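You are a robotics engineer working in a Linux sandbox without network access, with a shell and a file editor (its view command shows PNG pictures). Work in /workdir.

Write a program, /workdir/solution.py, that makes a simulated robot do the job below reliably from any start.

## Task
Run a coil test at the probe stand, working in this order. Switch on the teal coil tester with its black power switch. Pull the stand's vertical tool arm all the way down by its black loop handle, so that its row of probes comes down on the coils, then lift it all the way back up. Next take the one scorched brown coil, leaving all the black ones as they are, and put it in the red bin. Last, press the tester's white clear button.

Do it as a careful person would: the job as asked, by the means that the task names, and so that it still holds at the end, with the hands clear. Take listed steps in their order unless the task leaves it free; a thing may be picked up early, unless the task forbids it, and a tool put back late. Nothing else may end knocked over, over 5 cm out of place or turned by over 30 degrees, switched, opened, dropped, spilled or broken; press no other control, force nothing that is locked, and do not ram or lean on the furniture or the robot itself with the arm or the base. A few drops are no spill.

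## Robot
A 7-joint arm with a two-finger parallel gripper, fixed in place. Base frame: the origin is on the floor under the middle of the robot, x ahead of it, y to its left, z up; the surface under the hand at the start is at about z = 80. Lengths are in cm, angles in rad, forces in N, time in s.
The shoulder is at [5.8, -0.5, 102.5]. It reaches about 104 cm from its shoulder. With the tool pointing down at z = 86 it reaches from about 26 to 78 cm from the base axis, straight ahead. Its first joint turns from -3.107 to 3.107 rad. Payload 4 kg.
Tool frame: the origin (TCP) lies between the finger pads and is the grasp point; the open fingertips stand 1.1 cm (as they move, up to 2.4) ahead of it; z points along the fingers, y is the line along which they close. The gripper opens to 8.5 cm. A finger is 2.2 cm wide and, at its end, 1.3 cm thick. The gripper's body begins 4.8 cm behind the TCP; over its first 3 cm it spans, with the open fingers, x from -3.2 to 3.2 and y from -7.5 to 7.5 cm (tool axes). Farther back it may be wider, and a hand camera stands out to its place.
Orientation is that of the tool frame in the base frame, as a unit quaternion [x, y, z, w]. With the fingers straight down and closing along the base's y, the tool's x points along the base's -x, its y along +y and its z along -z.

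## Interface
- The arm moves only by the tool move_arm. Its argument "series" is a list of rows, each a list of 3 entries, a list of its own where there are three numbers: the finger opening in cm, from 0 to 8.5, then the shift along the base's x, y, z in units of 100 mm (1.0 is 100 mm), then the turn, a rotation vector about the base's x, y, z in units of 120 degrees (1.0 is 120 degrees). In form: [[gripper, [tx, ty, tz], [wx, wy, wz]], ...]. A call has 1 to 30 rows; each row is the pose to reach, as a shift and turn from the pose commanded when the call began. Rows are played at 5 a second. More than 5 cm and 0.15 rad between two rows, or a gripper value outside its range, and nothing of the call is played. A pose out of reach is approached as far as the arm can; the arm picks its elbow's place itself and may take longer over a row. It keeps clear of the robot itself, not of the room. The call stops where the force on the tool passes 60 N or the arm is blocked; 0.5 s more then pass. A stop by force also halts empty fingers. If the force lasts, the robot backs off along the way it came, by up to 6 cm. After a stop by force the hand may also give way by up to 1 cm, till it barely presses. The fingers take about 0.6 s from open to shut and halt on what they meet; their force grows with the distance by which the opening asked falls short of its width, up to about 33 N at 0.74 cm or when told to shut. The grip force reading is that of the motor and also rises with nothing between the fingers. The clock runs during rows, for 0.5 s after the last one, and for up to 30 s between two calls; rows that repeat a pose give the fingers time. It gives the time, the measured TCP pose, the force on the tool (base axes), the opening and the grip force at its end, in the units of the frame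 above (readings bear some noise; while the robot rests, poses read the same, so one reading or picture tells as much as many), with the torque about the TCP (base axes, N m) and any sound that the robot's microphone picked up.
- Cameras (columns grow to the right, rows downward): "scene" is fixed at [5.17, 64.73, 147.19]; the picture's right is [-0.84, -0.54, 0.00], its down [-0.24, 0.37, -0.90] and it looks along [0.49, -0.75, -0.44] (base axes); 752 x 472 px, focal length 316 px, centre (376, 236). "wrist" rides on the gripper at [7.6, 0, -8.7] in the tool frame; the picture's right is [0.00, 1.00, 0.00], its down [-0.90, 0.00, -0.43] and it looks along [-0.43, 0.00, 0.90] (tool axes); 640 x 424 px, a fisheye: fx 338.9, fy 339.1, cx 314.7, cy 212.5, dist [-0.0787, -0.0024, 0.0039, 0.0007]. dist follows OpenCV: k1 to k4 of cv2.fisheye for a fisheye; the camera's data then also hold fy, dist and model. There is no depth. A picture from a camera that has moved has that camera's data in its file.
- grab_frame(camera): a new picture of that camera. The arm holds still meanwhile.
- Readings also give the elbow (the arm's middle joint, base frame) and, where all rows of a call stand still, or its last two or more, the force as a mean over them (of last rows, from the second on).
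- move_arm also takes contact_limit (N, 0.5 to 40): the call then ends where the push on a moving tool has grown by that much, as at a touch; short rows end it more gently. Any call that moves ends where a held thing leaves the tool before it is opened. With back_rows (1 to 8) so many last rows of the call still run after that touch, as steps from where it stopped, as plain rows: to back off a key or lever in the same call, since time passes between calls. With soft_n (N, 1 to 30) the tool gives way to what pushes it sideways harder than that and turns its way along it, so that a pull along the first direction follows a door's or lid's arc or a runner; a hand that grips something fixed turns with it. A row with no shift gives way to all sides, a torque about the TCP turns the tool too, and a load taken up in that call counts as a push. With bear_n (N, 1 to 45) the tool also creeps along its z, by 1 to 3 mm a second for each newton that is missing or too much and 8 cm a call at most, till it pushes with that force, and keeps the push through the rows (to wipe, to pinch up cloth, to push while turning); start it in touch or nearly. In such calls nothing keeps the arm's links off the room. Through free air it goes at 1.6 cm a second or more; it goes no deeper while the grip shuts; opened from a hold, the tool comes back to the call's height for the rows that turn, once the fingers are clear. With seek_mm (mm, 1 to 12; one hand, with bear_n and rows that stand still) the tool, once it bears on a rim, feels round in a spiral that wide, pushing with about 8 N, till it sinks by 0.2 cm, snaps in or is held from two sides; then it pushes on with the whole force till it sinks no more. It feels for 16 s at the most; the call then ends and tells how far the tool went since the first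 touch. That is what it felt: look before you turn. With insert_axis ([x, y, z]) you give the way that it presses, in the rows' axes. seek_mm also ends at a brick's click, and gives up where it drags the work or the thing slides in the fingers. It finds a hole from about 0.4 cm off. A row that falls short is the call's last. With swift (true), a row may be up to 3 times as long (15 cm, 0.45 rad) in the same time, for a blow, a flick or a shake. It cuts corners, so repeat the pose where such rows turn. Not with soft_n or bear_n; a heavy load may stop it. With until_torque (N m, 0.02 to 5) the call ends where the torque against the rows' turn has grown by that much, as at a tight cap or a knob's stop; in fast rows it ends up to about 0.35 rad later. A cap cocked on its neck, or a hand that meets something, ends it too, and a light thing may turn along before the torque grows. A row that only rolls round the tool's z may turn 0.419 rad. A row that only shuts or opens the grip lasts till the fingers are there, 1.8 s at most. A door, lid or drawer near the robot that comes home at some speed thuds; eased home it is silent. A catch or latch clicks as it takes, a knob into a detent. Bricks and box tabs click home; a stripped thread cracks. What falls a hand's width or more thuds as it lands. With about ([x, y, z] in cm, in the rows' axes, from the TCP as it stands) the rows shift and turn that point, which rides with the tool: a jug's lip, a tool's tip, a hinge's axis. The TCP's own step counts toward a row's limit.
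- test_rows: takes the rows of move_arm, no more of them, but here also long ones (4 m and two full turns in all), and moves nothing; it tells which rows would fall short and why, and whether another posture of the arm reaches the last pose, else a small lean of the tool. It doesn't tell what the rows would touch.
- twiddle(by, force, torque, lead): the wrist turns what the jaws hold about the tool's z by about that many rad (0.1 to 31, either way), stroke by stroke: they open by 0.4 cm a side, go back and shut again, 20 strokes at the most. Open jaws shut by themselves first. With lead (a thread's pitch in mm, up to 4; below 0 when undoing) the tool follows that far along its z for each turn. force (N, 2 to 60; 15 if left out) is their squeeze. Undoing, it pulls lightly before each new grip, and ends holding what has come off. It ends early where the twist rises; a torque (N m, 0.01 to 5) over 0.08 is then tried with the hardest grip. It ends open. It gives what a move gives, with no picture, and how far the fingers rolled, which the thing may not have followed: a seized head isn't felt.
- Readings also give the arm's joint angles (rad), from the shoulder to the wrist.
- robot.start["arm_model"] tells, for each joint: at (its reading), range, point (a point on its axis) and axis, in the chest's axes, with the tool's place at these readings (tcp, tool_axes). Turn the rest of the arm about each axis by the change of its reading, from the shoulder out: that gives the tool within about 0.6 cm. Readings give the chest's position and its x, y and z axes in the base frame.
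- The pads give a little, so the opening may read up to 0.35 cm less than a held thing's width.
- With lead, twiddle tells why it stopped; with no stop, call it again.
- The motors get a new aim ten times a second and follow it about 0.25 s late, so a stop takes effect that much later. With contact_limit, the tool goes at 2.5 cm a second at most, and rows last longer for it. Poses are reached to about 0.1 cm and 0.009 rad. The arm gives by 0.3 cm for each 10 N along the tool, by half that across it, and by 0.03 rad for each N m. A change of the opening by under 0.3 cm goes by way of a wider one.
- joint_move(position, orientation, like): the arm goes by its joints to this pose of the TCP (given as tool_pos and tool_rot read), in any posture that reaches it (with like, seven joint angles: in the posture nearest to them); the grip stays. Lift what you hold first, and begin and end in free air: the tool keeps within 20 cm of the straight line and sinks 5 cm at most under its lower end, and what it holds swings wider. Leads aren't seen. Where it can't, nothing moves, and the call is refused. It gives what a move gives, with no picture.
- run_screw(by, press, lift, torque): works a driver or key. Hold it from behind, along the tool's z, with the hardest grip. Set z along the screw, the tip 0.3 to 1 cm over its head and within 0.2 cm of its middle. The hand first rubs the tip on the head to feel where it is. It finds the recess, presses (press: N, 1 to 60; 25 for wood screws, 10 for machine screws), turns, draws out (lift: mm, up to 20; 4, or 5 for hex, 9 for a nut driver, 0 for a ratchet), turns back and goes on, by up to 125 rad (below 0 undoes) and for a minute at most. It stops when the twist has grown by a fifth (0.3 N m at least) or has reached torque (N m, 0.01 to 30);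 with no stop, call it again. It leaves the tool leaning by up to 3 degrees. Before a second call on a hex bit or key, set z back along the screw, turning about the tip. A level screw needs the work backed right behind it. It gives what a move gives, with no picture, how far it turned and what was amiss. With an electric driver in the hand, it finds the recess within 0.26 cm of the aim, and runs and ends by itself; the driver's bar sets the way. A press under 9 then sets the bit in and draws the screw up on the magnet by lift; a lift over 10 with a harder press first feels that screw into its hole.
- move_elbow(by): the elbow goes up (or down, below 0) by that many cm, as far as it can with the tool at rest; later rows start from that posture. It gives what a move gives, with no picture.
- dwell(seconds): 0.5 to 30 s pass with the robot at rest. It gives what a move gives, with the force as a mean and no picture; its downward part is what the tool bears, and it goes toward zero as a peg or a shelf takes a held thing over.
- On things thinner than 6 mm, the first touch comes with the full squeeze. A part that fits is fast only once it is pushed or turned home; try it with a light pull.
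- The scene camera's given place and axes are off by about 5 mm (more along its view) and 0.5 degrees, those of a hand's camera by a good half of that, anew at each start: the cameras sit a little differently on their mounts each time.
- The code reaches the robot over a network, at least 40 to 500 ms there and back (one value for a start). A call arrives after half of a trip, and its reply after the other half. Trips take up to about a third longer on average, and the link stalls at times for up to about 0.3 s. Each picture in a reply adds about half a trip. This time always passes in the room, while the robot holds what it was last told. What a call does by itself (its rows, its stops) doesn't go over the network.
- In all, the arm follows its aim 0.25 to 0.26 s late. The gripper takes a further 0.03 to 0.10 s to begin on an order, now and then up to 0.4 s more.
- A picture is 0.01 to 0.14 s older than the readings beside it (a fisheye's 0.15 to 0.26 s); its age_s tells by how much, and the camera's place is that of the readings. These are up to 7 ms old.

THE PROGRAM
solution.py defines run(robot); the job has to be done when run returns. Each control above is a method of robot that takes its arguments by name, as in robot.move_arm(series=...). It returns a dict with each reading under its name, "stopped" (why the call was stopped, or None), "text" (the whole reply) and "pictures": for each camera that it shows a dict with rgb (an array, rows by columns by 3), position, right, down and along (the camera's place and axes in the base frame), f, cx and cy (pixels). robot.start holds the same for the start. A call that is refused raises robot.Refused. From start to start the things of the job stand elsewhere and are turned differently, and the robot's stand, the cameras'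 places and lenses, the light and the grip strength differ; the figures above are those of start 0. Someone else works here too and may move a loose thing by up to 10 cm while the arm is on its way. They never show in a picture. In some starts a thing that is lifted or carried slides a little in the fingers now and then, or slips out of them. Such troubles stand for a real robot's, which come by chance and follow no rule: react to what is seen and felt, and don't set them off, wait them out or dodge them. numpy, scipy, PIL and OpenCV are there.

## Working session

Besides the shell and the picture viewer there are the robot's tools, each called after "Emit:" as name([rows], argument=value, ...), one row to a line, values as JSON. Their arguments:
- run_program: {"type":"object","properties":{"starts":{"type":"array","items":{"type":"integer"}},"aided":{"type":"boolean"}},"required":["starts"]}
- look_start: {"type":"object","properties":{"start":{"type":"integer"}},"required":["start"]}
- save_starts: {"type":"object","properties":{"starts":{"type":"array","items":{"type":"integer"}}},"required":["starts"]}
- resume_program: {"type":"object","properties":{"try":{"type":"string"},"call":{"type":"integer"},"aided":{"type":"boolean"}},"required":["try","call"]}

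Start 0 reads:
t: 0.0
tool_pos: [33.06, -17.96, 126.97]
tool_rot: [0.0, 1.0, 0.0, 0.0]
contact_force: [0.7, -0.1, 0.7]
torque: [0.0, 0.02, 0.0]
grip_width: 8.51
finger_force: 0.1
joint angles: [-0.288, 0.093, 0.361, 1.035, -0.037, 2.019, -2.51]
elbow: [9.71, -1.77, 144.37]
chest position: [0.0, -0.01, 102.47]
chest axes: [[1.0, -0.0002, 0.0], [0.0002, 1.0, 0.0], [0.0, 0.0, 1.0]]
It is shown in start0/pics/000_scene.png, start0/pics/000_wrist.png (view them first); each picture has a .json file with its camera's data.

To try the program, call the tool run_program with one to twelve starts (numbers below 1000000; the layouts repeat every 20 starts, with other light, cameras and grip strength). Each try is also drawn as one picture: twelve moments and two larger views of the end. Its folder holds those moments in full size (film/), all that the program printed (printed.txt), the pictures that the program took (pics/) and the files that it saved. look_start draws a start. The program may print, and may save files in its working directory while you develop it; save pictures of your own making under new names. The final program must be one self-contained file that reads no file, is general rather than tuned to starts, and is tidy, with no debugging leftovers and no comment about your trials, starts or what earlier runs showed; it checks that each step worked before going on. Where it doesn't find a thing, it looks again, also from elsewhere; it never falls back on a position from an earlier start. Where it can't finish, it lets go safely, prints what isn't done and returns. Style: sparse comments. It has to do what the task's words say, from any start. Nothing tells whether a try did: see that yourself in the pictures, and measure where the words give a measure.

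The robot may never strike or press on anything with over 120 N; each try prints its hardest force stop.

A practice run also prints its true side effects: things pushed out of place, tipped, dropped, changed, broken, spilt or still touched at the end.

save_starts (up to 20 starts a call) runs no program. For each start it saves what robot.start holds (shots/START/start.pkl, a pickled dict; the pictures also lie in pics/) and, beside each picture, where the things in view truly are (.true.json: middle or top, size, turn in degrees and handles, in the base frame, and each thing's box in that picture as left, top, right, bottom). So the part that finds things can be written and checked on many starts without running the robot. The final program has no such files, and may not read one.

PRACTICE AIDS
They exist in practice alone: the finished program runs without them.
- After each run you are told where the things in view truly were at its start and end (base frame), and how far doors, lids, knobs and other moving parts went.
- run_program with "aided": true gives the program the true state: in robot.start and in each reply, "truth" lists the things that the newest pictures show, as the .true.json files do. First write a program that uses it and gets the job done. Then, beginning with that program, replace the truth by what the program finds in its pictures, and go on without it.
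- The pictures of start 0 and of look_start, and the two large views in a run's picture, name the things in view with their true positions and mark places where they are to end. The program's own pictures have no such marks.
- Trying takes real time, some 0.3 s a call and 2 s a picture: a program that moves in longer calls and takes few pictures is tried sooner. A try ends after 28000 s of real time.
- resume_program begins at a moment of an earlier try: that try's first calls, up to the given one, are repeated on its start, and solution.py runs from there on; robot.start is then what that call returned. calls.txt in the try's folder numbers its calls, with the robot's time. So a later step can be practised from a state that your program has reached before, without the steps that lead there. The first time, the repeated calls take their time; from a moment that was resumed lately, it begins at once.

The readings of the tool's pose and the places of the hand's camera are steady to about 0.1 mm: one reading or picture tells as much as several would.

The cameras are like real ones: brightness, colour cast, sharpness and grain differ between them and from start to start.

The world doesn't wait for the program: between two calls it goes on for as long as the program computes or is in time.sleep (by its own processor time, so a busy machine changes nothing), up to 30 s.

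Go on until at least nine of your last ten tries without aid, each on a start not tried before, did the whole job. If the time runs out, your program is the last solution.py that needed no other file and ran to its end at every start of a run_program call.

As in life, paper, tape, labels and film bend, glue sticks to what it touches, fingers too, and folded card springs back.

```bash
cd /workdir; ls -laR . | head -50; cat start0/pics/*.json; nproc; python3 -V
```

```text
.:
total 16
drwxr-xr-x  4 agent agent 4096 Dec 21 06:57 .
drwxr-xr-x 22 root  root  4096 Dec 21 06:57 ..
drwxr-xr-x  2 agent agent 4096 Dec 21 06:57 pics
drwxr-xr-x  3 agent agent 4096 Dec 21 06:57 start0

./pics:
total 8
drwxr-xr-x 2 agent agent 4096 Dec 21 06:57 .
drwxr-xr-x 4 agent agent 4096 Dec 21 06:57 ..

./start0:
total 12
drwxr-xr-x 3 agent agent 4096 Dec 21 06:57 .
drwxr-xr-x 4 agent agent 4096 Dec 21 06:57 ..
drwxr-xr-x 2 agent agent 4096 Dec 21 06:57 pics

./start0/pics:
total 820
drwxr-xr-x 2 agent agent   4096 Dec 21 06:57 .
drwxr-xr-x 3 agent agent   4096 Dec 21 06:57 ..
-rw-r--r-- 1 agent agent    195 Jan  1  1970 000_scene.json
-rw-r--r-- 1 agent agent 514865 Jan  1  1970 000_scene.png
-rw-r--r-- 1 agent agent    270 Jan  1  1970 000_wrist.json
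-rw-r--r-- 1 agent agent 306186 Jan  1  1970 000_wrist.png
{"position": [5.17, 64.73, 147.19], "right": [-0.8388, -0.5444, 0.0], "down": [-0.2375, 0.366, -0.8998], "along": [0.4898, -0.7548, -0.4363], "f": 316.0, "cx": 376.0, "cy": 236.0, "age_s": 0.051}{"position": [25.39, -17.97, 135.61], "right": [-0.0008, 1.0, -0.0004], "down": [0.9023, 0.0009, 0.4311], "along": [0.4311, -0.0, -0.9023], "f": 338.9, "cx": 314.7, "cy": 212.5, "fy": 339.1, "dist": [-0.0787, -0.0024, 0.0039, 0.0007], "model": "fisheye", "age_s": 0.233}2
Python 3.13.15
```

View /workdir/start0/pics/000_scene.png

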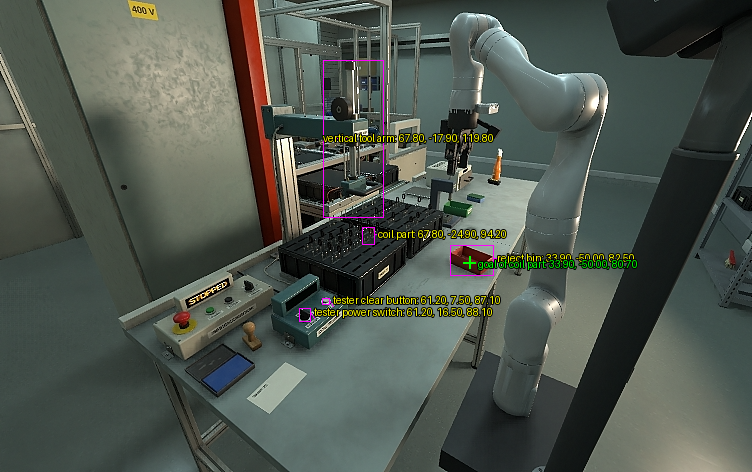

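View /workdir/start0/pics/000_wrist.png

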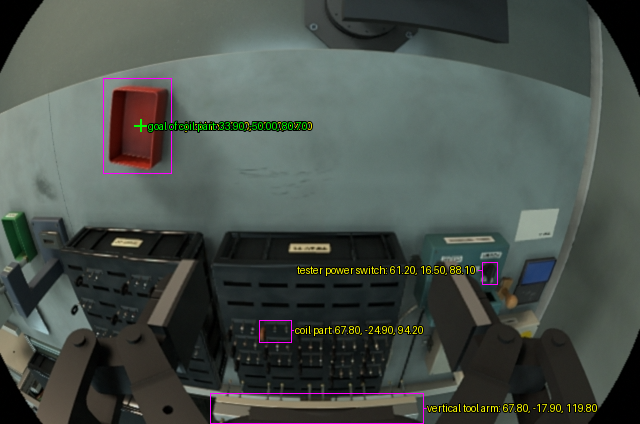

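Emit:
save_starts(starts=[0,1,2,3,4,5,6,7,8,9,10,11,12,13,14,15,16,17,18,19])

```text
shots/0: start.pkl, pics/000_scene.true.json, pics/000_wrist.true.json
shots/1: start.pkl, pics/000_scene.true.json, pics/000_wrist.true.json
shots/2: start.pkl, pics/000_scene.true.json, pics/000_wrist.true.json
shots/3: start.pkl, pics/000_scene.true.json, pics/000_wrist.true.json
shots/4: start.pkl, pics/000_scene.true.json, pics/000_wrist.true.json
shots/5: start.pkl, pics/000_scene.true.json, pics/000_wrist.true.json
shots/6: start.pkl, pics/000_scene.true.json, pics/000_wrist.true.json
shots/7: start.pkl, pics/000_scene.true.json, pics/000_wrist.true.json
shots/8: start.pkl, pics/000_scene.true.json, pics/000_wrist.true.json
shots/9: start.pkl, pics/000_scene.true.json, pics/000_wrist.true.json
shots/10: start.pkl, pics/000_scene.true.json, pics/000_wrist.true.json
shots/11: start.pkl, pics/000_scene.true.json, pics/000_wrist.true.json
shots/12: start.pkl, pics/000_scene.true.json, pics/000_wrist.true.json
shots/13: start.pkl, pics/000_scene.true.json, pics/000_wrist.true.json
shots/14: start.pkl, pics/000_scene.true.json, pics/000_wrist.true.json
shots/15: start.pkl, pics/000_scene.true.json, pics/000_wrist.true.json
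shots/16: start.pkl, pics/000_scene.true.json, pics/000_wrist.true.json
shots/17: start.pkl, pics/000_scene.true.json, pics/000_wrist.true.json
shots/18: start.pkl, pics/000_scene.true.json, pics/000_wrist.true.json
shots/19: start.pkl, pics/000_scene.true.json, pics/000_wrist.true.json
```

```bash
cd /workdir; ls -R shots/0; cat shots/0/pics/*.true.json; python3 -c "
import pickle
s=pickle.load(open('shots/0/start.pkl','rb'))
for k,v in s.items():
    if k=='pictures':
        for c,p in v.items(): print(c,{a:(b if a!='rgb' else b.shape) for a,b in p.items()})
    else: print(k,v)
"
```

```text
shots/0:
pics
start.pkl

shots/0/pics:
000_scene.json
000_scene.png
000_scene.true.json
000_wrist.json
000_wrist.png
000_wrist.true.json
{"time_s": 0.0, "things": [{"name": "tester power switch", "centre": [61.2, 16.5, 88.1], "handles": [[61.2, 16.5, 88.6]], "moves": "turns", "axis": [0.0, 0.0, -1.0], "pivot": [61.2, 16.5, 86.5], "now": 0.0, "shut_open": [0.0, 90.0], "box": [299, 308, 310, 321]}, {"name": "vertical tool arm", "centre": [67.8, -17.9, 119.8], "handles": [[60.6, -17.8, 116.0]], "moves": "slides", "axis": [0.0, 0.0, -1.0], "now": 0.0, "shut_open": [0.0, 11.4], "box": [323, 60, 383, 217]}, {"name": "coil part", "centre": [67.8, -24.9, 94.2], "size": [4.6, 1.7, 6.7], "yaw": -90.0, "tilt": 13, "foot_top_z": [90.7, 97.6], "box": [362, 227, 374, 244]}, {"name": "reject bin", "centre": [33.9, -50.0, 82.5], "size": [10.0, 14.0, 5.0], "yaw": 78.0, "tilt": 0, "foot_top_z": [80.0, 85.0], "box": [450, 245, 493, 275]}, {"name": "tester clear button", "centre": [61.2, 7.5, 87.1], "handles": [[61.2, 7.5, 87.6]], "moves": "slides", "axis": [0.0, 0.0, -1.0], "now": -0.0, "shut_open": [0.0, 0.4], "box": [322, 298, 329, 304]}]}{"time_s": 0.0, "things": [{"name": "tester power switch",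 "centre": [61.2, 16.5, 88.1], "handles": [[61.2, 16.5, 88.6]], "moves": "turns", "axis": [0.0, 0.0, -1.0], "pivot": [61.2, 16.5, 86.5], "now": 0.0, "shut_open": [0.0, 90.0], "box": [482, 262, 497, 284]}, {"name": "vertical tool arm", "centre": [67.8, -17.9, 119.8], "handles": [[60.6, -17.8, 116.0]], "moves": "slides", "axis": [0.0, 0.0, -1.0], "now": 0.0, "shut_open": [0.0, 11.4], "box": [210, 393, 423, 423]}, {"name": "coil part", "centre": [67.8, -24.9, 94.2], "size": [4.6, 1.7, 6.7], "yaw": -90.0, "tilt": 13, "foot_top_z": [90.7, 97.6], "box": [259, 320, 291, 342]}, {"name": "reject bin", "centre": [33.9, -50.0, 82.5], "size": [10.0, 14.0, 5.0], "yaw": 78.0, "tilt": 0, "foot_top_z": [80.0, 85.0], "box": [103, 78, 171, 173]}, {"name": "tester clear button", "centre": [61.2, 7.5, 87.1], "handles": [[61.2, 7.5, 87.6]], "moves": "slides", "axis": [0.0, 0.0, -1.0], "now": -0.0, "shut_open": [0.0, 0.4]}]}stopped None
text t: 0.0
tool_pos: [33.06, -17.96, 126.97]
tool_rot: [0.0, 1.0, 0.0, 0.0]
contact_force: [0.7, -0.1, 0.7]
torque: [0.0, 0.02, 0.0]
grip_width: 8.51
finger_force: 0.1
joint angles: [-0.288, 0.093, 0.361, 1.035, -0.037, 2.019, -2.51]
elbow: [9.71, -1.77, 144.37]
chest position: [0.0, -0.01, 102.47]
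chest axes: [[1.0, -0.0002, 0.0], [0.0002, 1.0, 0.0], [0.0, 0.0, 1.0]]
t 0.0
tool_pos [33.06, -17.96, 126.97]
tool_rot [0.0, 1.0, 0.0, 0.0]
contact_force [0.7, -0.1, 0.7]
torque [0.0, 0.02, 0.0]
grip_width 8.51
finger_force 0.1
joint angles [-0.288, 0.093, 0.361, 1.035, -0.037, 2.019, -2.51]
elbow [9.71, -1.77, 144.37]
chest position [0.0, -0.01, 102.47]
chest axes [[1.0, -0.0002, 0.0], [0.0002, 1.0, 0.0], [0.0, 0.0, 1.0]]
scene {'position': array([  5.17,  64.73, 147.19]), 'right': array([-0.8388, -0.5444,  0.    ]), 'down': array([-0.2375,  0.366 , -0.8998]), 'along': array([ 0.4898, -0.7548, -0.4363]), 'f': 316.0, 'cx': 376.0, 'cy': 236.0, 'age_s': 0.051, 'rgb': (472, 752, 3)}
wrist {'position': array([ 25.39, -17.97, 135.61]), 'right': array([-8.e-04,  1.e+00, -4.e-04]), 'down': array([9.023e-01, 9.000e-04, 4.311e-01]), 'along': array([ 0.4311, -0.    , -0.9023]), 'f': 338.9, 'cx': 314.7, 'cy': 212.5, 'fy': 339.1, 'dist': array([-0.0787, -0.0024,  0.0039,  0.0007]), 'model': 'fisheye', 'age_s': 0.233, 'rgb': (424, 640, 3)}
arm_model {'at': [-0.28815, 0.0932, 0.36146, 1.03533, -0.03648, 2.01882, -2.50926], 'range': [[-3.05433, 3.05433], [-2.19911, 2.19911], [-3.05433, 3.05433], [0.03491, 2.53073], [-3.05433, 3.05433], [-2.04204, 2.04204], [-3.05433, 3.05433]], 'point': [[6.0, 0.0, -12.84], [5.85, -0.52, 0.0], [7.54, -1.68, 20.95], [9.81, -1.73, 41.87], [25.35, -12.33, 50.88], [33.06, -17.96, 55.47], [33.07, -17.94, 38.72]], 'axis': [[0.0, 0.0, 1.0], [0.2842, 0.9588, 0.0], [-0.0893, 0.0265, -0.9957], [0.6035, 0.7967, -0.0329], [-0.727, 0.5328, -0.4332], [0.5911, 0.8066, 0.0], [0.0001, 0.0, 1.0]], 'slides': [False, False, False, False, False, False, False], 'tcp': [33.07, -17.94, 24.52], 'tool_axes': [[-1.0, 0.0001, 0.0001], [0.0001, 1.0, 0.0], [-0.0001, 0.0, -1.0]]}
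```

```bash
cd /workdir; python3 -c "
import pickle,json
for i in range(20):
    s=pickle.load(open(f'shots/{i}/start.pkl','rb'))
    print('==',i,s['tool_pos'],s['tool_rot'],s['pictures']['scene']['position'],s['pictures']['scene']['f'],s['pictures']['wrist']['f'],s['pictures']['wrist']['position'], s['chest position'])
    d={}
    for c in ('scene','wrist'):
        for t in json.load(open(f'shots/{i}/pics/000_{c}.true.json'))['things']:
            d[t['name']]=t
    for n in sorted(d):
        t=d[n]; print('   ',n,{k:v for k,v in t.items() if k not in('name','box','moves','now')})
"
```

```text
== 0 [33.06, -17.96, 126.97] [0.0, 1.0, 0.0, 0.0] [  5.17  64.73 147.19] 316.0 338.9 [ 25.39 -17.97 135.61] [0.0, -0.01, 102.47]
    coil part {'centre': [67.8, -24.9, 94.2], 'size': [4.6, 1.7, 6.7], 'yaw': -90.0, 'tilt': 13, 'foot_top_z': [90.7, 97.6]}
    reject bin {'centre': [33.9, -50.0, 82.5], 'size': [10.0, 14.0, 5.0], 'yaw': 78.0, 'tilt': 0, 'foot_top_z': [80.0, 85.0]}
    tester clear button {'centre': [61.2, 7.5, 87.1], 'handles': [[61.2, 7.5, 87.6]], 'axis': [0.0, 0.0, -1.0], 'shut_open': [0.0, 0.4]}
    tester power switch {'centre': [61.2, 16.5, 88.1], 'handles': [[61.2, 16.5, 88.6]], 'axis': [0.0, 0.0, -1.0], 'pivot': [61.2, 16.5, 86.5], 'shut_open': [0.0, 90.0]}
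    vertical tool arm {'centre': [67.8, -17.9, 119.8], 'handles': [[60.6, -17.8, 116.0]], 'axis': [0.0, 0.0, -1.0], 'shut_open': [0.0, 11.4]}
== 1 [30.93, -21.43, 127.0] [0.0, 1.0, 0.0, 0.0] [ 22.22 -50.04 163.07] 252.0 338.9 [ 23.27 -21.5  135.6 ] [0.0, -0.01, 102.48]
    coil part {'centre': [44.5, -65.6, 94.2], 'size': [4.6, 1.7, 6.7], 'yaw': -135.0, 'tilt': 13, 'foot_top_z': [90.7, 97.6]}
    reject bin {'centre': [25.7, -55.0, 82.5], 'size': [10.0, 14.0, 5.0], 'yaw': 125.0, 'tilt': 0, 'foot_top_z': [80.0, 85.0]}
    tester clear button {'centre': [62.7, -38.0, 87.1], 'handles': [[62.7, -38.0, 87.6]], 'axis': [0.0, 0.0, -1.0], 'shut_open': [0.0, 0.4]}
    tester power switch {'centre': [69.1, -31.6, 88.1], 'handles': [[69.1, -31.6, 88.6]], 'axis': [0.0, 0.0, -1.0], 'pivot': [69.1, -31.6, 86.5], 'shut_open': [0.0, 90.0]}
    vertical tool arm {'centre': [49.5, -60.6, 119.8], 'handles': [[44.4, -55.4, 116.0]], 'axis': [0.0, 0.0, -1.0], 'shut_open': [0.0, 11.4]}
== 2 [31.63, -20.35, 127.01] [0.0, 1.0, 0.0, 0.0] [ 22.01  64.65 147.28] 370.1 338.9 [ 24.09 -20.35 135.6 ] [-0.0, 0.01, 102.46]
    coil part {'centre': [33.9, -76.2, 94.2], 'size': [4.6, 1.7, 6.7], 'yaw': -135.0, 'tilt': 13, 'foot_top_z': [90.7, 97.6]}
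    reject bin {'centre': [17.3, -62.2, 82.5], 'size': [10.0, 14.0, 5.0], 'yaw': 48.0, 'tilt': 0, 'foot_top_z': [80.0, 85.0]}
    tester clear button {'centre': [52.1, -48.6, 87.1], 'handles': [[52.1, -48.6, 87.6]], 'axis': [0.0, 0.0, -1.0], 'shut_open': [0.0, 0.4]}
    tester power switch {'centre': [58.5, -42.2, 88.1], 'handles': [[58.5, -42.2, 88.6]], 'axis': [0.0, 0.0, -1.0], 'pivot': [58.5, -42.2, 86.5], 'shut_open': [0.0, 90.0]}
    vertical tool arm {'centre': [38.9, -71.2, 119.8], 'handles': [[33.8, -66.1, 116.0]], 'axis': [0.0, 0.0, -1.0], 'shut_open': [0.0, 11.4]}
== 3 [26.99, -26.18, 126.99] [0.0, 1.0, 0.0, 0.0] [  5.23  64.75 147.24] 385.2 338.9 [ 19.34 -26.24 135.62] [-0.01, -0.01, 102.48]
    coil part {'centre': [77.8, -24.9, 94.2], 'size': [4.6, 1.7, 6.7], 'yaw': -90.0, 'tilt': 13, 'foot_top_z': [90.7, 97.6]}
    reject bin {'centre': [43.9, -58.3, 82.5], 'size': [10.0, 14.0, 5.0], 'yaw': -91.0, 'tilt': 0, 'foot_top_z': [80.0, 85.0]}
    tester clear button {'centre': [71.2, 7.5, 87.1], 'handles': [[71.2, 7.5, 87.6]], 'axis': [0.0, 0.0, -1.0], 'shut_open': [0.0, 0.4]}
    tester power switch {'centre': [71.2, 16.5, 88.1], 'handles': [[71.2, 16.5, 88.6]], 'axis': [0.0, 0.0, -1.0], 'pivot': [71.2, 16.5, 86.5], 'shut_open': [0.0, 90.0]}
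    vertical tool arm {'centre': [77.8, -17.9, 119.8], 'handles': [[70.6, -17.8, 116.0]], 'axis': [0.0, 0.0, -1.0], 'shut_open': [0.0, 11.4]}
== 4 [34.26, -15.56, 126.99] [0.0, 1.0, 0.0, 0.0] [  5.2  -64.88 163.08] 321.7 338.9 [ 26.63 -15.5  135.6 ] [-0.0, -0.01, 102.48]
    coil part {'centre': [33.9, -76.2, 94.2], 'size': [4.6, 1.7, 6.7], 'yaw': -135.0, 'tilt': 13, 'foot_top_z': [90.7, 97.6]}
    reject bin {'centre': [22.0, -33.6, 82.5], 'size': [10.0, 14.0, 5.0], 'yaw': -111.0, 'tilt': 0, 'foot_top_z': [80.0, 85.0]}
    tester clear button {'centre': [52.1, -48.6, 87.1], 'handles': [[52.1, -48.6, 87.6]], 'axis': [0.0, 0.0, -1.0], 'shut_open': [0.0, 0.4]}
    tester power switch {'centre': [58.5, -42.2, 88.1], 'handles': [[58.5, -42.2, 88.6]], 'axis': [0.0, 0.0, -1.0], 'pivot': [58.5, -42.2, 86.5], 'shut_open': [0.0, 90.0]}
    vertical tool arm {'centre': [38.9, -71.2, 119.8], 'handles': [[33.8, -66.1, 116.0]], 'axis': [0.0, 0.0, -1.0], 'shut_open': [0.0, 11.4]}
== 5 [34.17, -15.75, 127.0] [0.0, 1.0, 0.0, 0.0] [  5.29 -50.04 147.15] 252.0 338.9 [ 26.56 -15.7  135.62] [0.01, -0.01, 102.47]
    coil part {'centre': [67.8, -29.9, 94.2], 'size': [4.6, 1.7, 6.7], 'yaw': -90.0, 'tilt': 13, 'foot_top_z': [90.7, 97.6]}
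    reject bin {'centre': [37.1, -44.4, 82.5], 'size': [10.0, 14.0, 5.0], 'yaw': 134.0, 'tilt': 0, 'foot_top_z': [80.0, 85.0]}
    tester clear button {'centre': [61.2, 2.5, 87.1], 'handles': [[61.2, 2.5, 87.6]], 'axis': [0.0, 0.0, -1.0], 'shut_open': [0.0, 0.4]}
    tester power switch {'centre': [61.2, 11.5, 88.1], 'handles': [[61.2, 11.5, 88.6]], 'axis': [0.0, 0.0, -1.0], 'pivot': [61.2, 11.5, 86.5], 'shut_open': [0.0, 90.0]}
    vertical tool arm {'centre': [67.8, -22.9, 119.8], 'handles': [[60.6, -22.8, 116.0]], 'axis': [0.0, 0.0, -1.0], 'shut_open': [0.0, 11.4]}
== 6 [-1.14, -37.6, 126.88] [0.0, 1.0, -0.002, 0.0] [  5.05 -64.88 163.02] 351.4 338.9 [ -8.76 -37.51 135.52] [0.01, -0.0, 102.48]
    coil part {'centre': [26.8, -76.2, 94.2], 'size': [4.6, 1.7, 6.7], 'yaw': -135.0, 'tilt': 13, 'foot_top_z': [90.7, 97.6]}
    reject bin {'centre': [25.8, -45.0, 82.5], 'size': [10.0, 14.0, 5.0], 'yaw': 2.0, 'tilt': 0, 'foot_top_z': [80.0, 85.0]}
    tester clear button {'centre': [45.1, -48.6, 87.1], 'handles': [[45.1, -48.6, 87.6]], 'axis': [0.0, 0.0, -1.0], 'shut_open': [0.0, 0.4]}
    tester power switch {'centre': [51.4, -42.2, 88.1], 'handles': [[51.4, -42.2, 88.6]], 'axis': [0.0, 0.0, -1.0], 'pivot': [51.4, -42.2, 86.5], 'shut_open': [0.0, 90.0]}
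    vertical tool arm {'centre': [31.8, -71.2, 119.8], 'handles': [[26.7, -66.1, 116.0]], 'axis': [0.0, 0.0, -1.0], 'shut_open': [0.0, 11.4]}
== 7 [19.94, -31.93, 127.0] [0.0, 1.0, 0.0, 0.0] [ 21.94  49.67 147.23] 294.1 338.9 [ 12.33 -31.87 135.62] [0.01, -0.01, 102.49]
    coil part {'centre': [26.8, -69.1, 94.2], 'size': [4.6, 1.7, 6.7], 'yaw': -135.0, 'tilt': 13, 'foot_top_z': [90.7, 97.6]}
    eighth test probe {'centre': [27.2, -69.5, 108.0], 'axis': [0.0, 0.0, 1.0], 'shut_open': [0.0, 0.6]}
    fifth test probe {'centre': [32.9, -63.8, 108.0], 'axis': [0.0, 0.0, 1.0], 'shut_open': [0.0, 0.6]}
    fourth test probe {'centre': [35.9, -60.9, 108.0], 'axis': [0.0, 0.0, 1.0], 'shut_open': [0.0, 0.6]}
    ninth test probe {'centre': [24.3, -72.4, 108.0], 'axis': [0.0, 0.0, 1.0], 'shut_open': [0.0, 0.6]}
    reject bin {'centre': [27.2, -35.6, 82.5], 'size': [10.0, 14.0, 5.0], 'yaw': 114.0, 'tilt': 0, 'foot_top_z': [80.0, 85.0]}
    second test probe {'centre': [40.2, -56.6, 108.0], 'axis': [0.0, 0.0, 1.0], 'shut_open': [0.0, 0.6]}
    seventh test probe {'centre': [28.6, -68.1, 108.0], 'axis': [0.0, 0.0, 1.0], 'shut_open': [0.0, 0.6]}
    sixth test probe {'centre': [31.5, -65.2, 108.0], 'axis': [0.0, 0.0, 1.0], 'shut_open': [0.0, 0.6]}
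    tester clear button {'centre': [45.1, -41.5, 87.1], 'handles': [[45.1, -41.5, 87.6]], 'axis': [0.0, 0.0, -1.0], 'shut_open': [0.0, 0.4]}
    tester power switch {'centre': [51.4, -35.1, 88.1], 'handles': [[51.4, -35.1, 88.6]], 'axis': [0.0, 0.0, -1.0], 'pivot': [51.4, -35.1, 86.5], 'shut_open': [0.0, 90.0]}
    third test probe {'centre': [37.2, -59.5, 108.0], 'axis': [0.0, 0.0, 1.0], 'shut_open': [0.0, 0.6]}
    vertical tool arm {'centre': [31.8, -64.1, 119.8], 'handles': [[26.7, -59.0, 116.0]], 'axis': [0.0, 0.0, -1.0], 'shut_open': [0.0, 11.4]}
== 8 [33.23, -17.68, 126.99] [0.0, 1.0, 0.0, 0.0] [ 21.87  64.68 147.28] 353.7 338.9 [ 25.56 -17.74 135.6 ] [-0.02, -0.0, 102.47]
    coil part {'centre': [30.3, -72.6, 94.2], 'size': [4.6, 1.7, 6.7], 'yaw': -135.0, 'tilt': 13, 'foot_top_z': [90.7, 97.6]}
    reject bin {'centre': [13.0, -58.6, 82.5], 'size': [10.0, 14.0, 5.0], 'yaw': 16.0, 'tilt': 0, 'foot_top_z': [80.0, 85.0]}
    tester clear button {'centre': [48.6, -45.0, 87.1], 'handles': [[48.6, -45.0, 87.6]], 'axis': [0.0, 0.0, -1.0], 'shut_open': [0.0, 0.4]}
    tester power switch {'centre': [54.9, -38.7, 88.1], 'handles': [[54.9, -38.7, 88.6]], 'axis': [0.0, 0.0, -1.0], 'pivot': [54.9, -38.7, 86.5], 'shut_open': [0.0, 90.0]}
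    vertical tool arm {'centre': [35.3, -67.7, 119.8], 'handles': [[30.3, -62.5, 116.0]], 'axis': [0.0, 0.0, -1.0], 'shut_open': [0.0, 11.4]}
== 9 [15.13, -34.43, 127.01] [0.0, 1.0, 0.0, 0.0] [ 21.89  64.67 147.35] 293.0 338.9 [  7.46 -34.44 135.63] [-0.01, -0.01, 102.47]
    coil part {'centre': [37.4, -72.6, 94.2], 'size': [4.6, 1.7, 6.7], 'yaw': -135.0, 'tilt': 13, 'foot_top_z': [90.7, 97.6]}
    reject bin {'centre': [16.6, -62.8, 82.5], 'size': [10.0, 14.0, 5.0], 'yaw': -64.0, 'tilt': 0, 'foot_top_z': [80.0, 85.0]}
    tester clear button {'centre': [55.7, -45.0, 87.1], 'handles': [[55.7, -45.0, 87.6]], 'axis': [0.0, 0.0, -1.0], 'shut_open': [0.0, 0.4]}
    tester power switch {'centre': [62.0, -38.7, 88.1], 'handles': [[62.0, -38.7, 88.6]], 'axis': [0.0, 0.0, -1.0], 'pivot': [62.0, -38.7, 86.5], 'shut_open': [0.0, 90.0]}
    vertical tool arm {'centre': [42.4, -67.7, 119.8], 'handles': [[37.3, -62.5, 116.0]], 'axis': [0.0, 0.0, -1.0], 'shut_open': [0.0, 11.4]}
== 10 [31.33, -20.79, 127.0] [0.0, 1.0, 0.0, 0.0] [ 22.2   64.73 147.23] 355.7 338.9 [ 23.75 -20.78 135.63] [-0.01, -0.01, 102.48]
    coil part {'centre': [26.8, -76.2, 94.2], 'size': [4.6, 1.7, 6.7], 'yaw': -135.0, 'tilt': 13, 'foot_top_z': [90.7, 97.6]}
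    reject bin {'centre': [8.3, -58.9, 82.5], 'size': [10.0, 14.0, 5.0], 'yaw': 131.0, 'tilt': 0, 'foot_top_z': [80.0, 85.0]}
    tester clear button {'centre': [45.1, -48.6, 87.1], 'handles': [[45.1, -48.6, 87.6]], 'axis': [0.0, 0.0, -1.0], 'shut_open': [0.0, 0.4]}
    tester power switch {'centre': [51.4, -42.2, 88.1], 'handles': [[51.4, -42.2, 88.6]], 'axis': [0.0, 0.0, -1.0], 'pivot': [51.4, -42.2, 86.5], 'shut_open': [0.0, 90.0]}
    vertical tool arm {'centre': [31.8, -71.2, 119.8], 'handles': [[26.7, -66.1, 116.0]], 'axis': [0.0, 0.0, -1.0], 'shut_open': [0.0, 11.4]}
== 11 [37.6, 0.43, 127.0] [0.0, 1.0, 0.0, 0.001] [  5.22 -64.87 147.1 ] 287.3 338.9 [ 29.91   0.44 135.58] [-0.01, -0.0, 102.47]
    coil part {'centre': [72.8, -34.9, 94.2], 'size': [4.6, 1.7, 6.7], 'yaw': -90.0, 'tilt': 13, 'foot_top_z': [90.7, 97.6]}
    reject bin {'centre': [36.6, -64.1, 82.5], 'size': [10.0, 14.0, 5.0], 'yaw': -152.0, 'tilt': 0, 'foot_top_z': [80.0, 85.0]}
    tester clear button {'centre': [66.2, -2.5, 87.1], 'handles': [[66.2, -2.5, 87.6]], 'axis': [0.0, 0.0, -1.0], 'shut_open': [0.0, 0.4]}
    tester power switch {'centre': [66.2, 6.5, 88.1], 'handles': [[66.2, 6.5, 88.6]], 'axis': [0.0, 0.0, -1.0], 'pivot': [66.2, 6.5, 86.5], 'shut_open': [0.0, 90.0]}
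    vertical tool arm {'centre': [72.8, -27.9, 119.8], 'handles': [[65.6, -27.8, 116.0]], 'axis': [0.0, 0.0, -1.0], 'shut_open': [0.0, 11.4]}
== 12 [13.1, -35.29, 127.01] [0.0, 1.0, 0.0, 0.0] [ 40.05  49.67 147.24] 329.2 338.9 [  5.51 -35.21 135.59] [0.01, -0.01, 102.48]
    coil part {'centre': [23.2, -72.6, 94.2], 'size': [4.6, 1.7, 6.7], 'yaw': -135.0, 'tilt': 13, 'foot_top_z': [90.7, 97.6]}
    eighth test probe {'centre': [23.7, -73.0, 108.0], 'axis': [0.0, 0.0, 1.0], 'shut_open': [0.0, 0.6]}
    fifth test probe {'centre': [29.4, -67.3, 108.0], 'axis': [0.0, 0.0, 1.0], 'shut_open': [0.0, 0.6]}
    fourth test probe {'centre': [32.3, -64.4, 108.0], 'axis': [0.0, 0.0, 1.0], 'shut_open': [0.0, 0.6]}
    reject bin {'centre': [8.9, -40.6, 82.5], 'size': [10.0, 14.0, 5.0], 'yaw': -144.0, 'tilt': 0, 'foot_top_z': [80.0, 85.0]}
    seventh test probe {'centre': [25.1, -71.7, 108.0], 'axis': [0.0, 0.0, 1.0], 'shut_open': [0.0, 0.6]}
    sixth test probe {'centre': [28.0, -68.7, 108.0], 'axis': [0.0, 0.0, 1.0], 'shut_open': [0.0, 0.6]}
    tester clear button {'centre': [41.5, -45.0, 87.1], 'handles': [[41.5, -45.0, 87.6]], 'axis': [0.0, 0.0, -1.0], 'shut_open': [0.0, 0.4]}
    tester power switch {'centre': [47.9, -38.7, 88.1], 'handles': [[47.9, -38.7, 88.6]], 'axis': [0.0, 0.0, -1.0], 'pivot': [47.9, -38.7, 86.5], 'shut_open': [0.0, 90.0]}
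    third test probe {'centre': [33.7, -63.0, 108.0], 'axis': [0.0, 0.0, 1.0], 'shut_open': [0.0, 0.6]}
    vertical tool arm {'centre': [28.2, -67.7, 119.8], 'handles': [[23.2, -62.5, 116.0]], 'axis': [0.0, 0.0, -1.0], 'shut_open': [0.0, 11.4]}
== 13 [14.92, -34.54, 127.0] [0.0, 1.0, 0.0, 0.0] [  5.16 -49.94 147.05] 329.5 338.9 [  7.3  -34.48 135.61] [-0.01, 0.0, 102.49]
    coil part {'centre': [37.4, -72.6, 94.2], 'size': [4.6, 1.7, 6.7], 'yaw': -135.0, 'tilt': 13, 'foot_top_z': [90.7, 97.6]}
    reject bin {'centre': [29.7, -45.8, 82.5], 'size': [10.0, 14.0, 5.0], 'yaw': -67.0, 'tilt': 0, 'foot_top_z': [80.0, 85.0]}
    tester clear button {'centre': [55.7, -45.0, 87.1], 'handles': [[55.7, -45.0, 87.6]], 'axis': [0.0, 0.0, -1.0], 'shut_open': [0.0, 0.4]}
    tester power switch {'centre': [62.0, -38.7, 88.1], 'handles': [[62.0, -38.7, 88.6]], 'axis': [0.0, 0.0, -1.0], 'pivot': [62.0, -38.7, 86.5], 'shut_open': [0.0, 90.0]}
    vertical tool arm {'centre': [42.4, -67.7, 119.8], 'handles': [[37.3, -62.5, 116.0]], 'axis': [0.0, 0.0, -1.0], 'shut_open': [0.0, 11.4]}
== 14 [37.52, 3.37, 126.99] [0.0, 1.0, 0.0, 0.0] [  5.03 -64.74 163.11] 297.4 338.9 [ 29.87   3.32 135.6 ] [0.01, 0.0, 102.48]
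    coil part {'centre': [77.8, -29.9, 94.2], 'size': [4.6, 1.7, 6.7], 'yaw': -90.0, 'tilt': 13, 'foot_top_z': [90.7, 97.6]}
    reject bin {'centre': [47.6, 8.8, 82.5], 'size': [10.0, 14.0, 5.0], 'yaw': -57.0, 'tilt': 0, 'foot_top_z': [80.0, 85.0]}
    tester clear button {'centre': [71.2, 2.5, 87.1], 'handles': [[71.2, 2.5, 87.6]], 'axis': [0.0, 0.0, -1.0], 'shut_open': [0.0, 0.4]}
    tester power switch {'centre': [71.2, 11.5, 88.1], 'handles': [[71.2, 11.5, 88.6]], 'axis': [0.0, 0.0, -1.0], 'pivot': [71.2, 11.5, 86.5], 'shut_open': [0.0, 90.0]}
    vertical tool arm {'centre': [77.8, -22.9, 119.8], 'handles': [[70.6, -22.8, 116.0]], 'axis': [0.0, 0.0, -1.0], 'shut_open': [0.0, 11.4]}
== 15 [36.98, -6.84, 127.02] [0.0, 1.0, 0.0, 0.001] [  5.23 -64.84 147.14] 329.3 338.9 [ 29.4   -6.84 135.61] [0.02, 0.0, 102.48]
    coil part {'centre': [77.8, -29.9, 94.2], 'size': [4.6, 1.7, 6.7], 'yaw': -90.0, 'tilt': 13, 'foot_top_z': [90.7, 97.6]}
    reject bin {'centre': [44.5, -7.4, 82.5], 'size': [10.0, 14.0, 5.0], 'yaw': 161.0, 'tilt': 0, 'foot_top_z': [80.0, 85.0]}
    tester clear button {'centre': [71.2, 2.5, 87.1], 'handles': [[71.2, 2.5, 87.6]], 'axis': [0.0, 0.0, -1.0], 'shut_open': [0.0, 0.4]}
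    tester power switch {'centre': [71.2, 11.5, 88.1], 'handles': [[71.2, 11.5, 88.6]], 'axis': [0.0, 0.0, -1.0], 'pivot': [71.2, 11.5, 86.5], 'shut_open': [0.0, 90.0]}
    vertical tool arm {'centre': [77.8, -22.9, 119.8], 'handles': [[70.6, -22.8, 116.0]], 'axis': [0.0, 0.0, -1.0], 'shut_open': [0.0, 11.4]}
== 16 [19.46, -32.18, 126.99] [-0.001, 1.0, 0.0, 0.0] [ 40.14  49.73 147.17] 372.5 338.9 [ 11.84 -32.17 135.63] [0.01, 0.0, 102.47]
    coil part {'centre': [37.4, -72.6, 94.2], 'size': [4.6, 1.7, 6.7], 'yaw': -135.0, 'tilt': 13, 'foot_top_z': [90.7, 97.6]}
    reject bin {'centre': [13.1, -42.9, 82.5], 'size': [10.0, 14.0, 5.0], 'yaw': 166.0, 'tilt': 0, 'foot_top_z': [80.0, 85.0]}
    tester clear button {'centre': [55.7, -45.0, 87.1], 'handles': [[55.7, -45.0, 87.6]], 'axis': [0.0, 0.0, -1.0], 'shut_open': [0.0, 0.4]}
    tester power switch {'centre': [62.0, -38.7, 88.1], 'handles': [[62.0, -38.7, 88.6]], 'axis': [0.0, 0.0, -1.0], 'pivot': [62.0, -38.7, 86.5], 'shut_open': [0.0, 90.0]}
    vertical tool arm {'centre': [42.4, -67.7, 119.8], 'handles': [[37.3, -62.5, 116.0]], 'axis': [0.0, 0.0, -1.0], 'shut_open': [0.0, 11.4]}
== 17 [2.43, -37.49, 126.98] [0.0, 1.0, -0.002, 0.0] [  5.1  -64.96 163.01] 339.2 338.9 [ -5.16 -37.5  135.61] [0.01, 0.01, 102.49]
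    coil part {'centre': [30.3, -72.6, 94.2], 'size': [4.6, 1.7, 6.7], 'yaw': -135.0, 'tilt': 13, 'foot_top_z': [90.7, 97.6]}
    reject bin {'centre': [4.5, -54.4, 82.5], 'size': [10.0, 14.0, 5.0], 'yaw': 103.0, 'tilt': 0, 'foot_top_z': [80.0, 85.0]}
    tester clear button {'centre': [48.6, -45.0, 87.1], 'handles': [[48.6, -45.0, 87.6]], 'axis': [0.0, 0.0, -1.0], 'shut_open': [0.0, 0.4]}
    tester power switch {'centre': [54.9, -38.7, 88.1], 'handles': [[54.9, -38.7, 88.6]], 'axis': [0.0, 0.0, -1.0], 'pivot': [54.9, -38.7, 86.5], 'shut_open': [0.0, 90.0]}
    vertical tool arm {'centre': [35.3, -67.7, 119.8], 'handles': [[30.3, -62.5, 116.0]], 'axis': [0.0, 0.0, -1.0], 'shut_open': [0.0, 11.4]}
== 18 [37.59, 1.19, 127.03] [0.0, 1.0, 0.0, 0.001] [  5.13 -49.9  163.03] 257.5 338.9 [ 29.92   1.11 135.63] [0.01, -0.01, 102.48]
    coil part {'centre': [37.4, -58.5, 94.2], 'size': [4.6, 1.7, 6.7], 'yaw': -135.0, 'tilt': 13, 'foot_top_z': [90.7, 97.6]}
    reject bin {'centre': [2.1, -58.8, 82.5], 'size': [10.0, 14.0, 5.0], 'yaw': -89.0, 'tilt': 0, 'foot_top_z': [80.0, 85.0]}
    tester clear button {'centre': [55.7, -30.9, 87.1], 'handles': [[55.7, -30.9, 87.6]], 'axis': [0.0, 0.0, -1.0], 'shut_open': [0.0, 0.4]}
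    tester power switch {'centre': [62.0, -24.5, 88.1], 'handles': [[62.0, -24.5, 88.6]], 'axis': [0.0, 0.0, -1.0], 'pivot': [62.0, -24.5, 86.5], 'shut_open': [0.0, 90.0]}
    vertical tool arm {'centre': [42.4, -53.5, 119.8], 'handles': [[37.3, -48.4, 116.0]], 'axis': [0.0, 0.0, -1.0], 'shut_open': [0.0, 11.4]}
== 19 [35.59, 12.15, 127.0] [0.0, 1.0, 0.0, 0.0] [  5.1  -64.79 163.08] 338.0 338.9 [ 27.92  12.17 135.63] [-0.0, -0.0, 102.48]
    coil part {'centre': [72.8, -29.9, 94.2], 'size': [4.6, 1.7, 6.7], 'yaw': -90.0, 'tilt': 13, 'foot_top_z': [90.7, 97.6]}
    reject bin {'centre': [51.4, -60.2, 82.5], 'size': [10.0, 14.0, 5.0], 'yaw': -27.0, 'tilt': 0, 'foot_top_z': [80.0, 85.0]}
    tester clear button {'centre': [66.2, 2.5, 87.1], 'handles': [[66.2, 2.5, 87.6]], 'axis': [0.0, 0.0, -1.0], 'shut_open': [0.0, 0.4]}
    tester power switch {'centre': [66.2, 11.5, 88.1], 'handles': [[66.2, 11.5, 88.6]], 'axis': [0.0, 0.0, -1.0], 'pivot': [66.2, 11.5, 86.5], 'shut_open': [0.0, 90.0]}
    vertical tool arm {'centre': [72.8, -22.9, 119.8], 'handles': [[65.6, -22.8, 116.0]], 'axis': [0.0, 0.0, -1.0], 'shut_open': [0.0, 11.4]}
```

```bash
cd /workdir; mkdir -p v; python3 -c "
import cv2,numpy as np
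for c in ('scene','wrist'):
  for g in range(0,20,6):
    ims=[cv2.imread(f'shots/{i}/pics/000_{c}.png') for i in range(g,min(g+6,20))]
    while len(ims)<6: ims.append(ims[0]*0)
    cv2.imwrite(f'v/{c}{g}.png',np.vstack([np.hstack(ims[k:k+2]) for k in (0,2,4)]))
"
```

```text
(no output)
```

View /workdir/v/scene0.png

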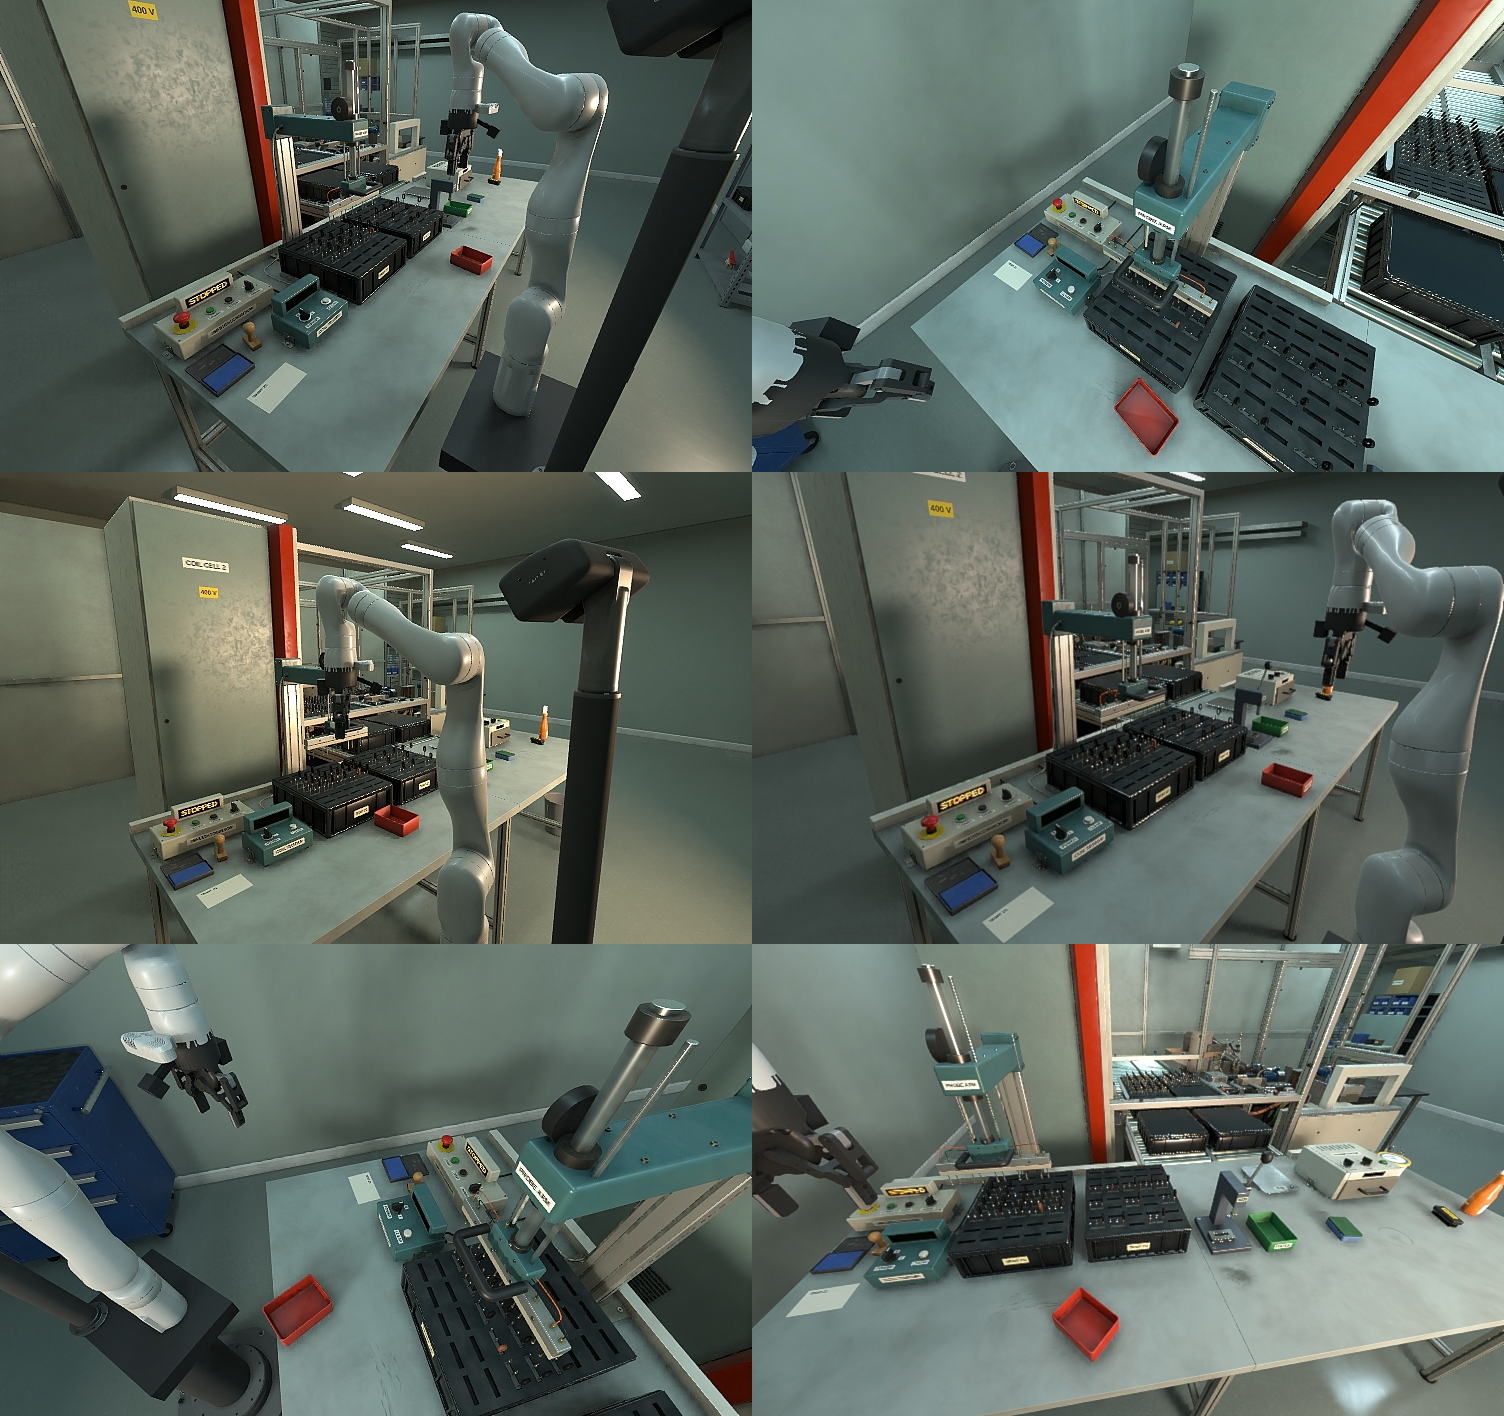

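View /workdir/v/wrist0.png

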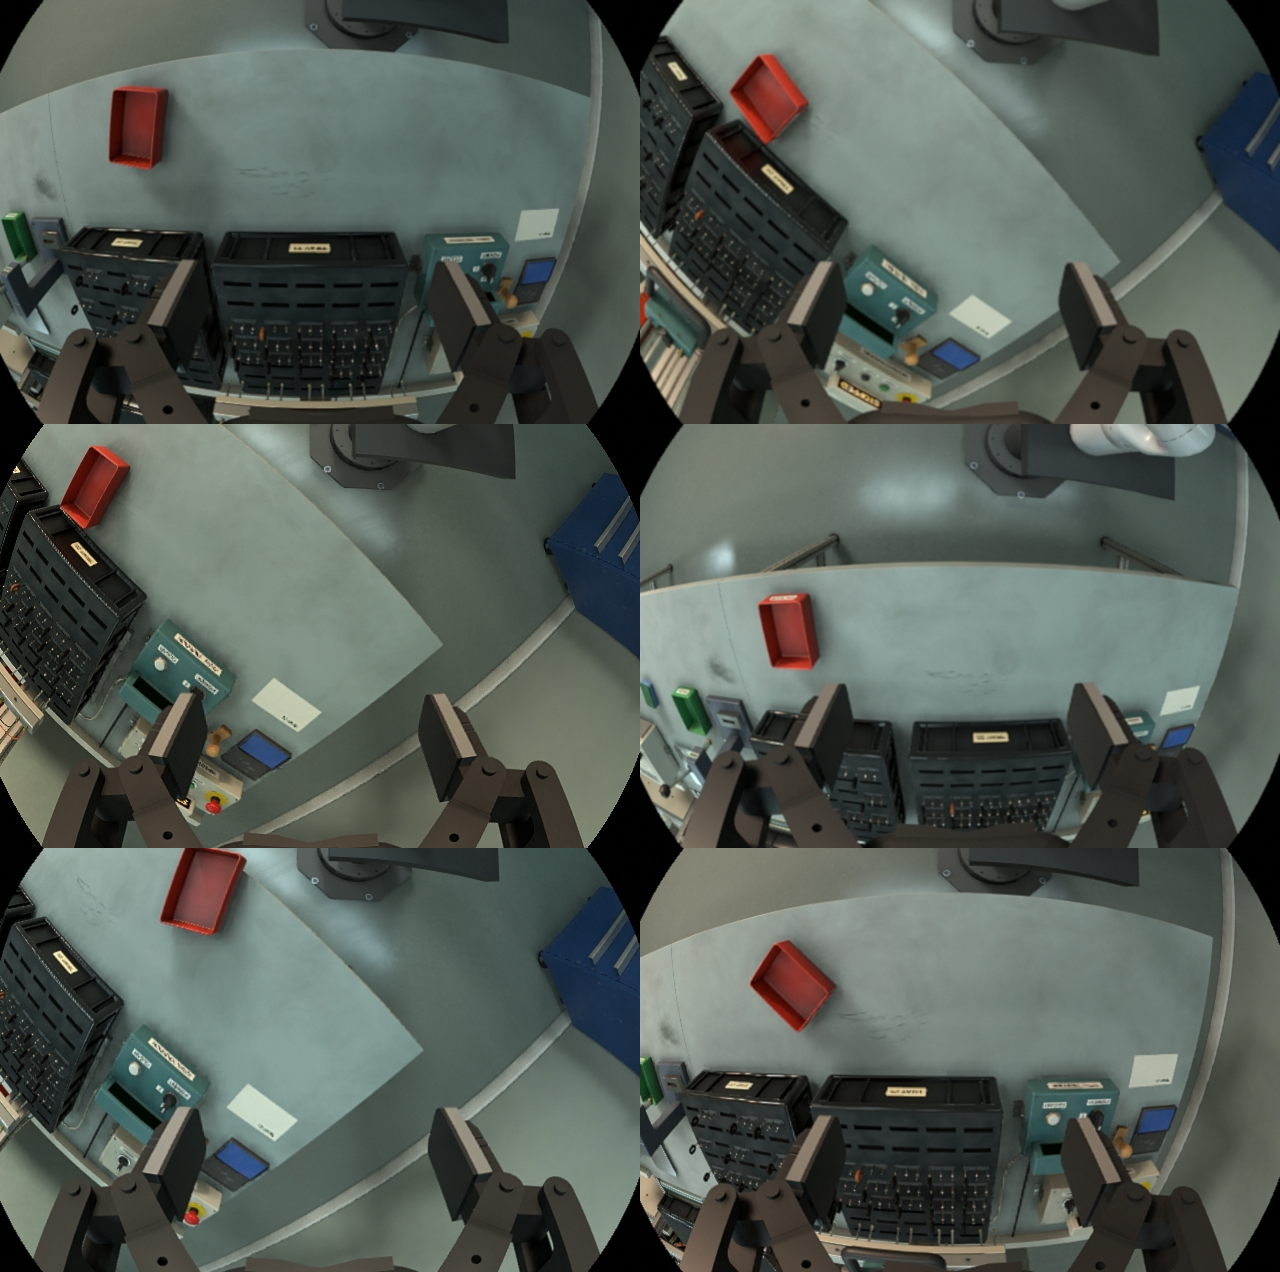

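```bash
cd /workdir; python3 -c "
import cv2,numpy as np
ims=[cv2.resize(cv2.imread(f'shots/{i}/pics/000_wrist.png'),None,fx=.6,fy=.6,interpolation=cv2.INTER_AREA) for i in range(6,20)]
while len(ims)<16: ims.append(ims[0]*0)
cv2.imwrite('v/a.png',np.vstack([np.hstack(ims[k:k+4]) for k in (0,4,8,12)]))
a=cv2.imread('shots/4/pics/000_scene.png')[130:472,340:680]
b=cv2.imread('shots/5/pics/000_scene.png')[0:342,60:400]
cv2.imwrite('v/b.png',cv2.resize(np.hstack([a,b]),None,fx=2.3,fy=2.3,interpolation=cv2.INTER_CUBIC))
"
```

```text
(no output)
```

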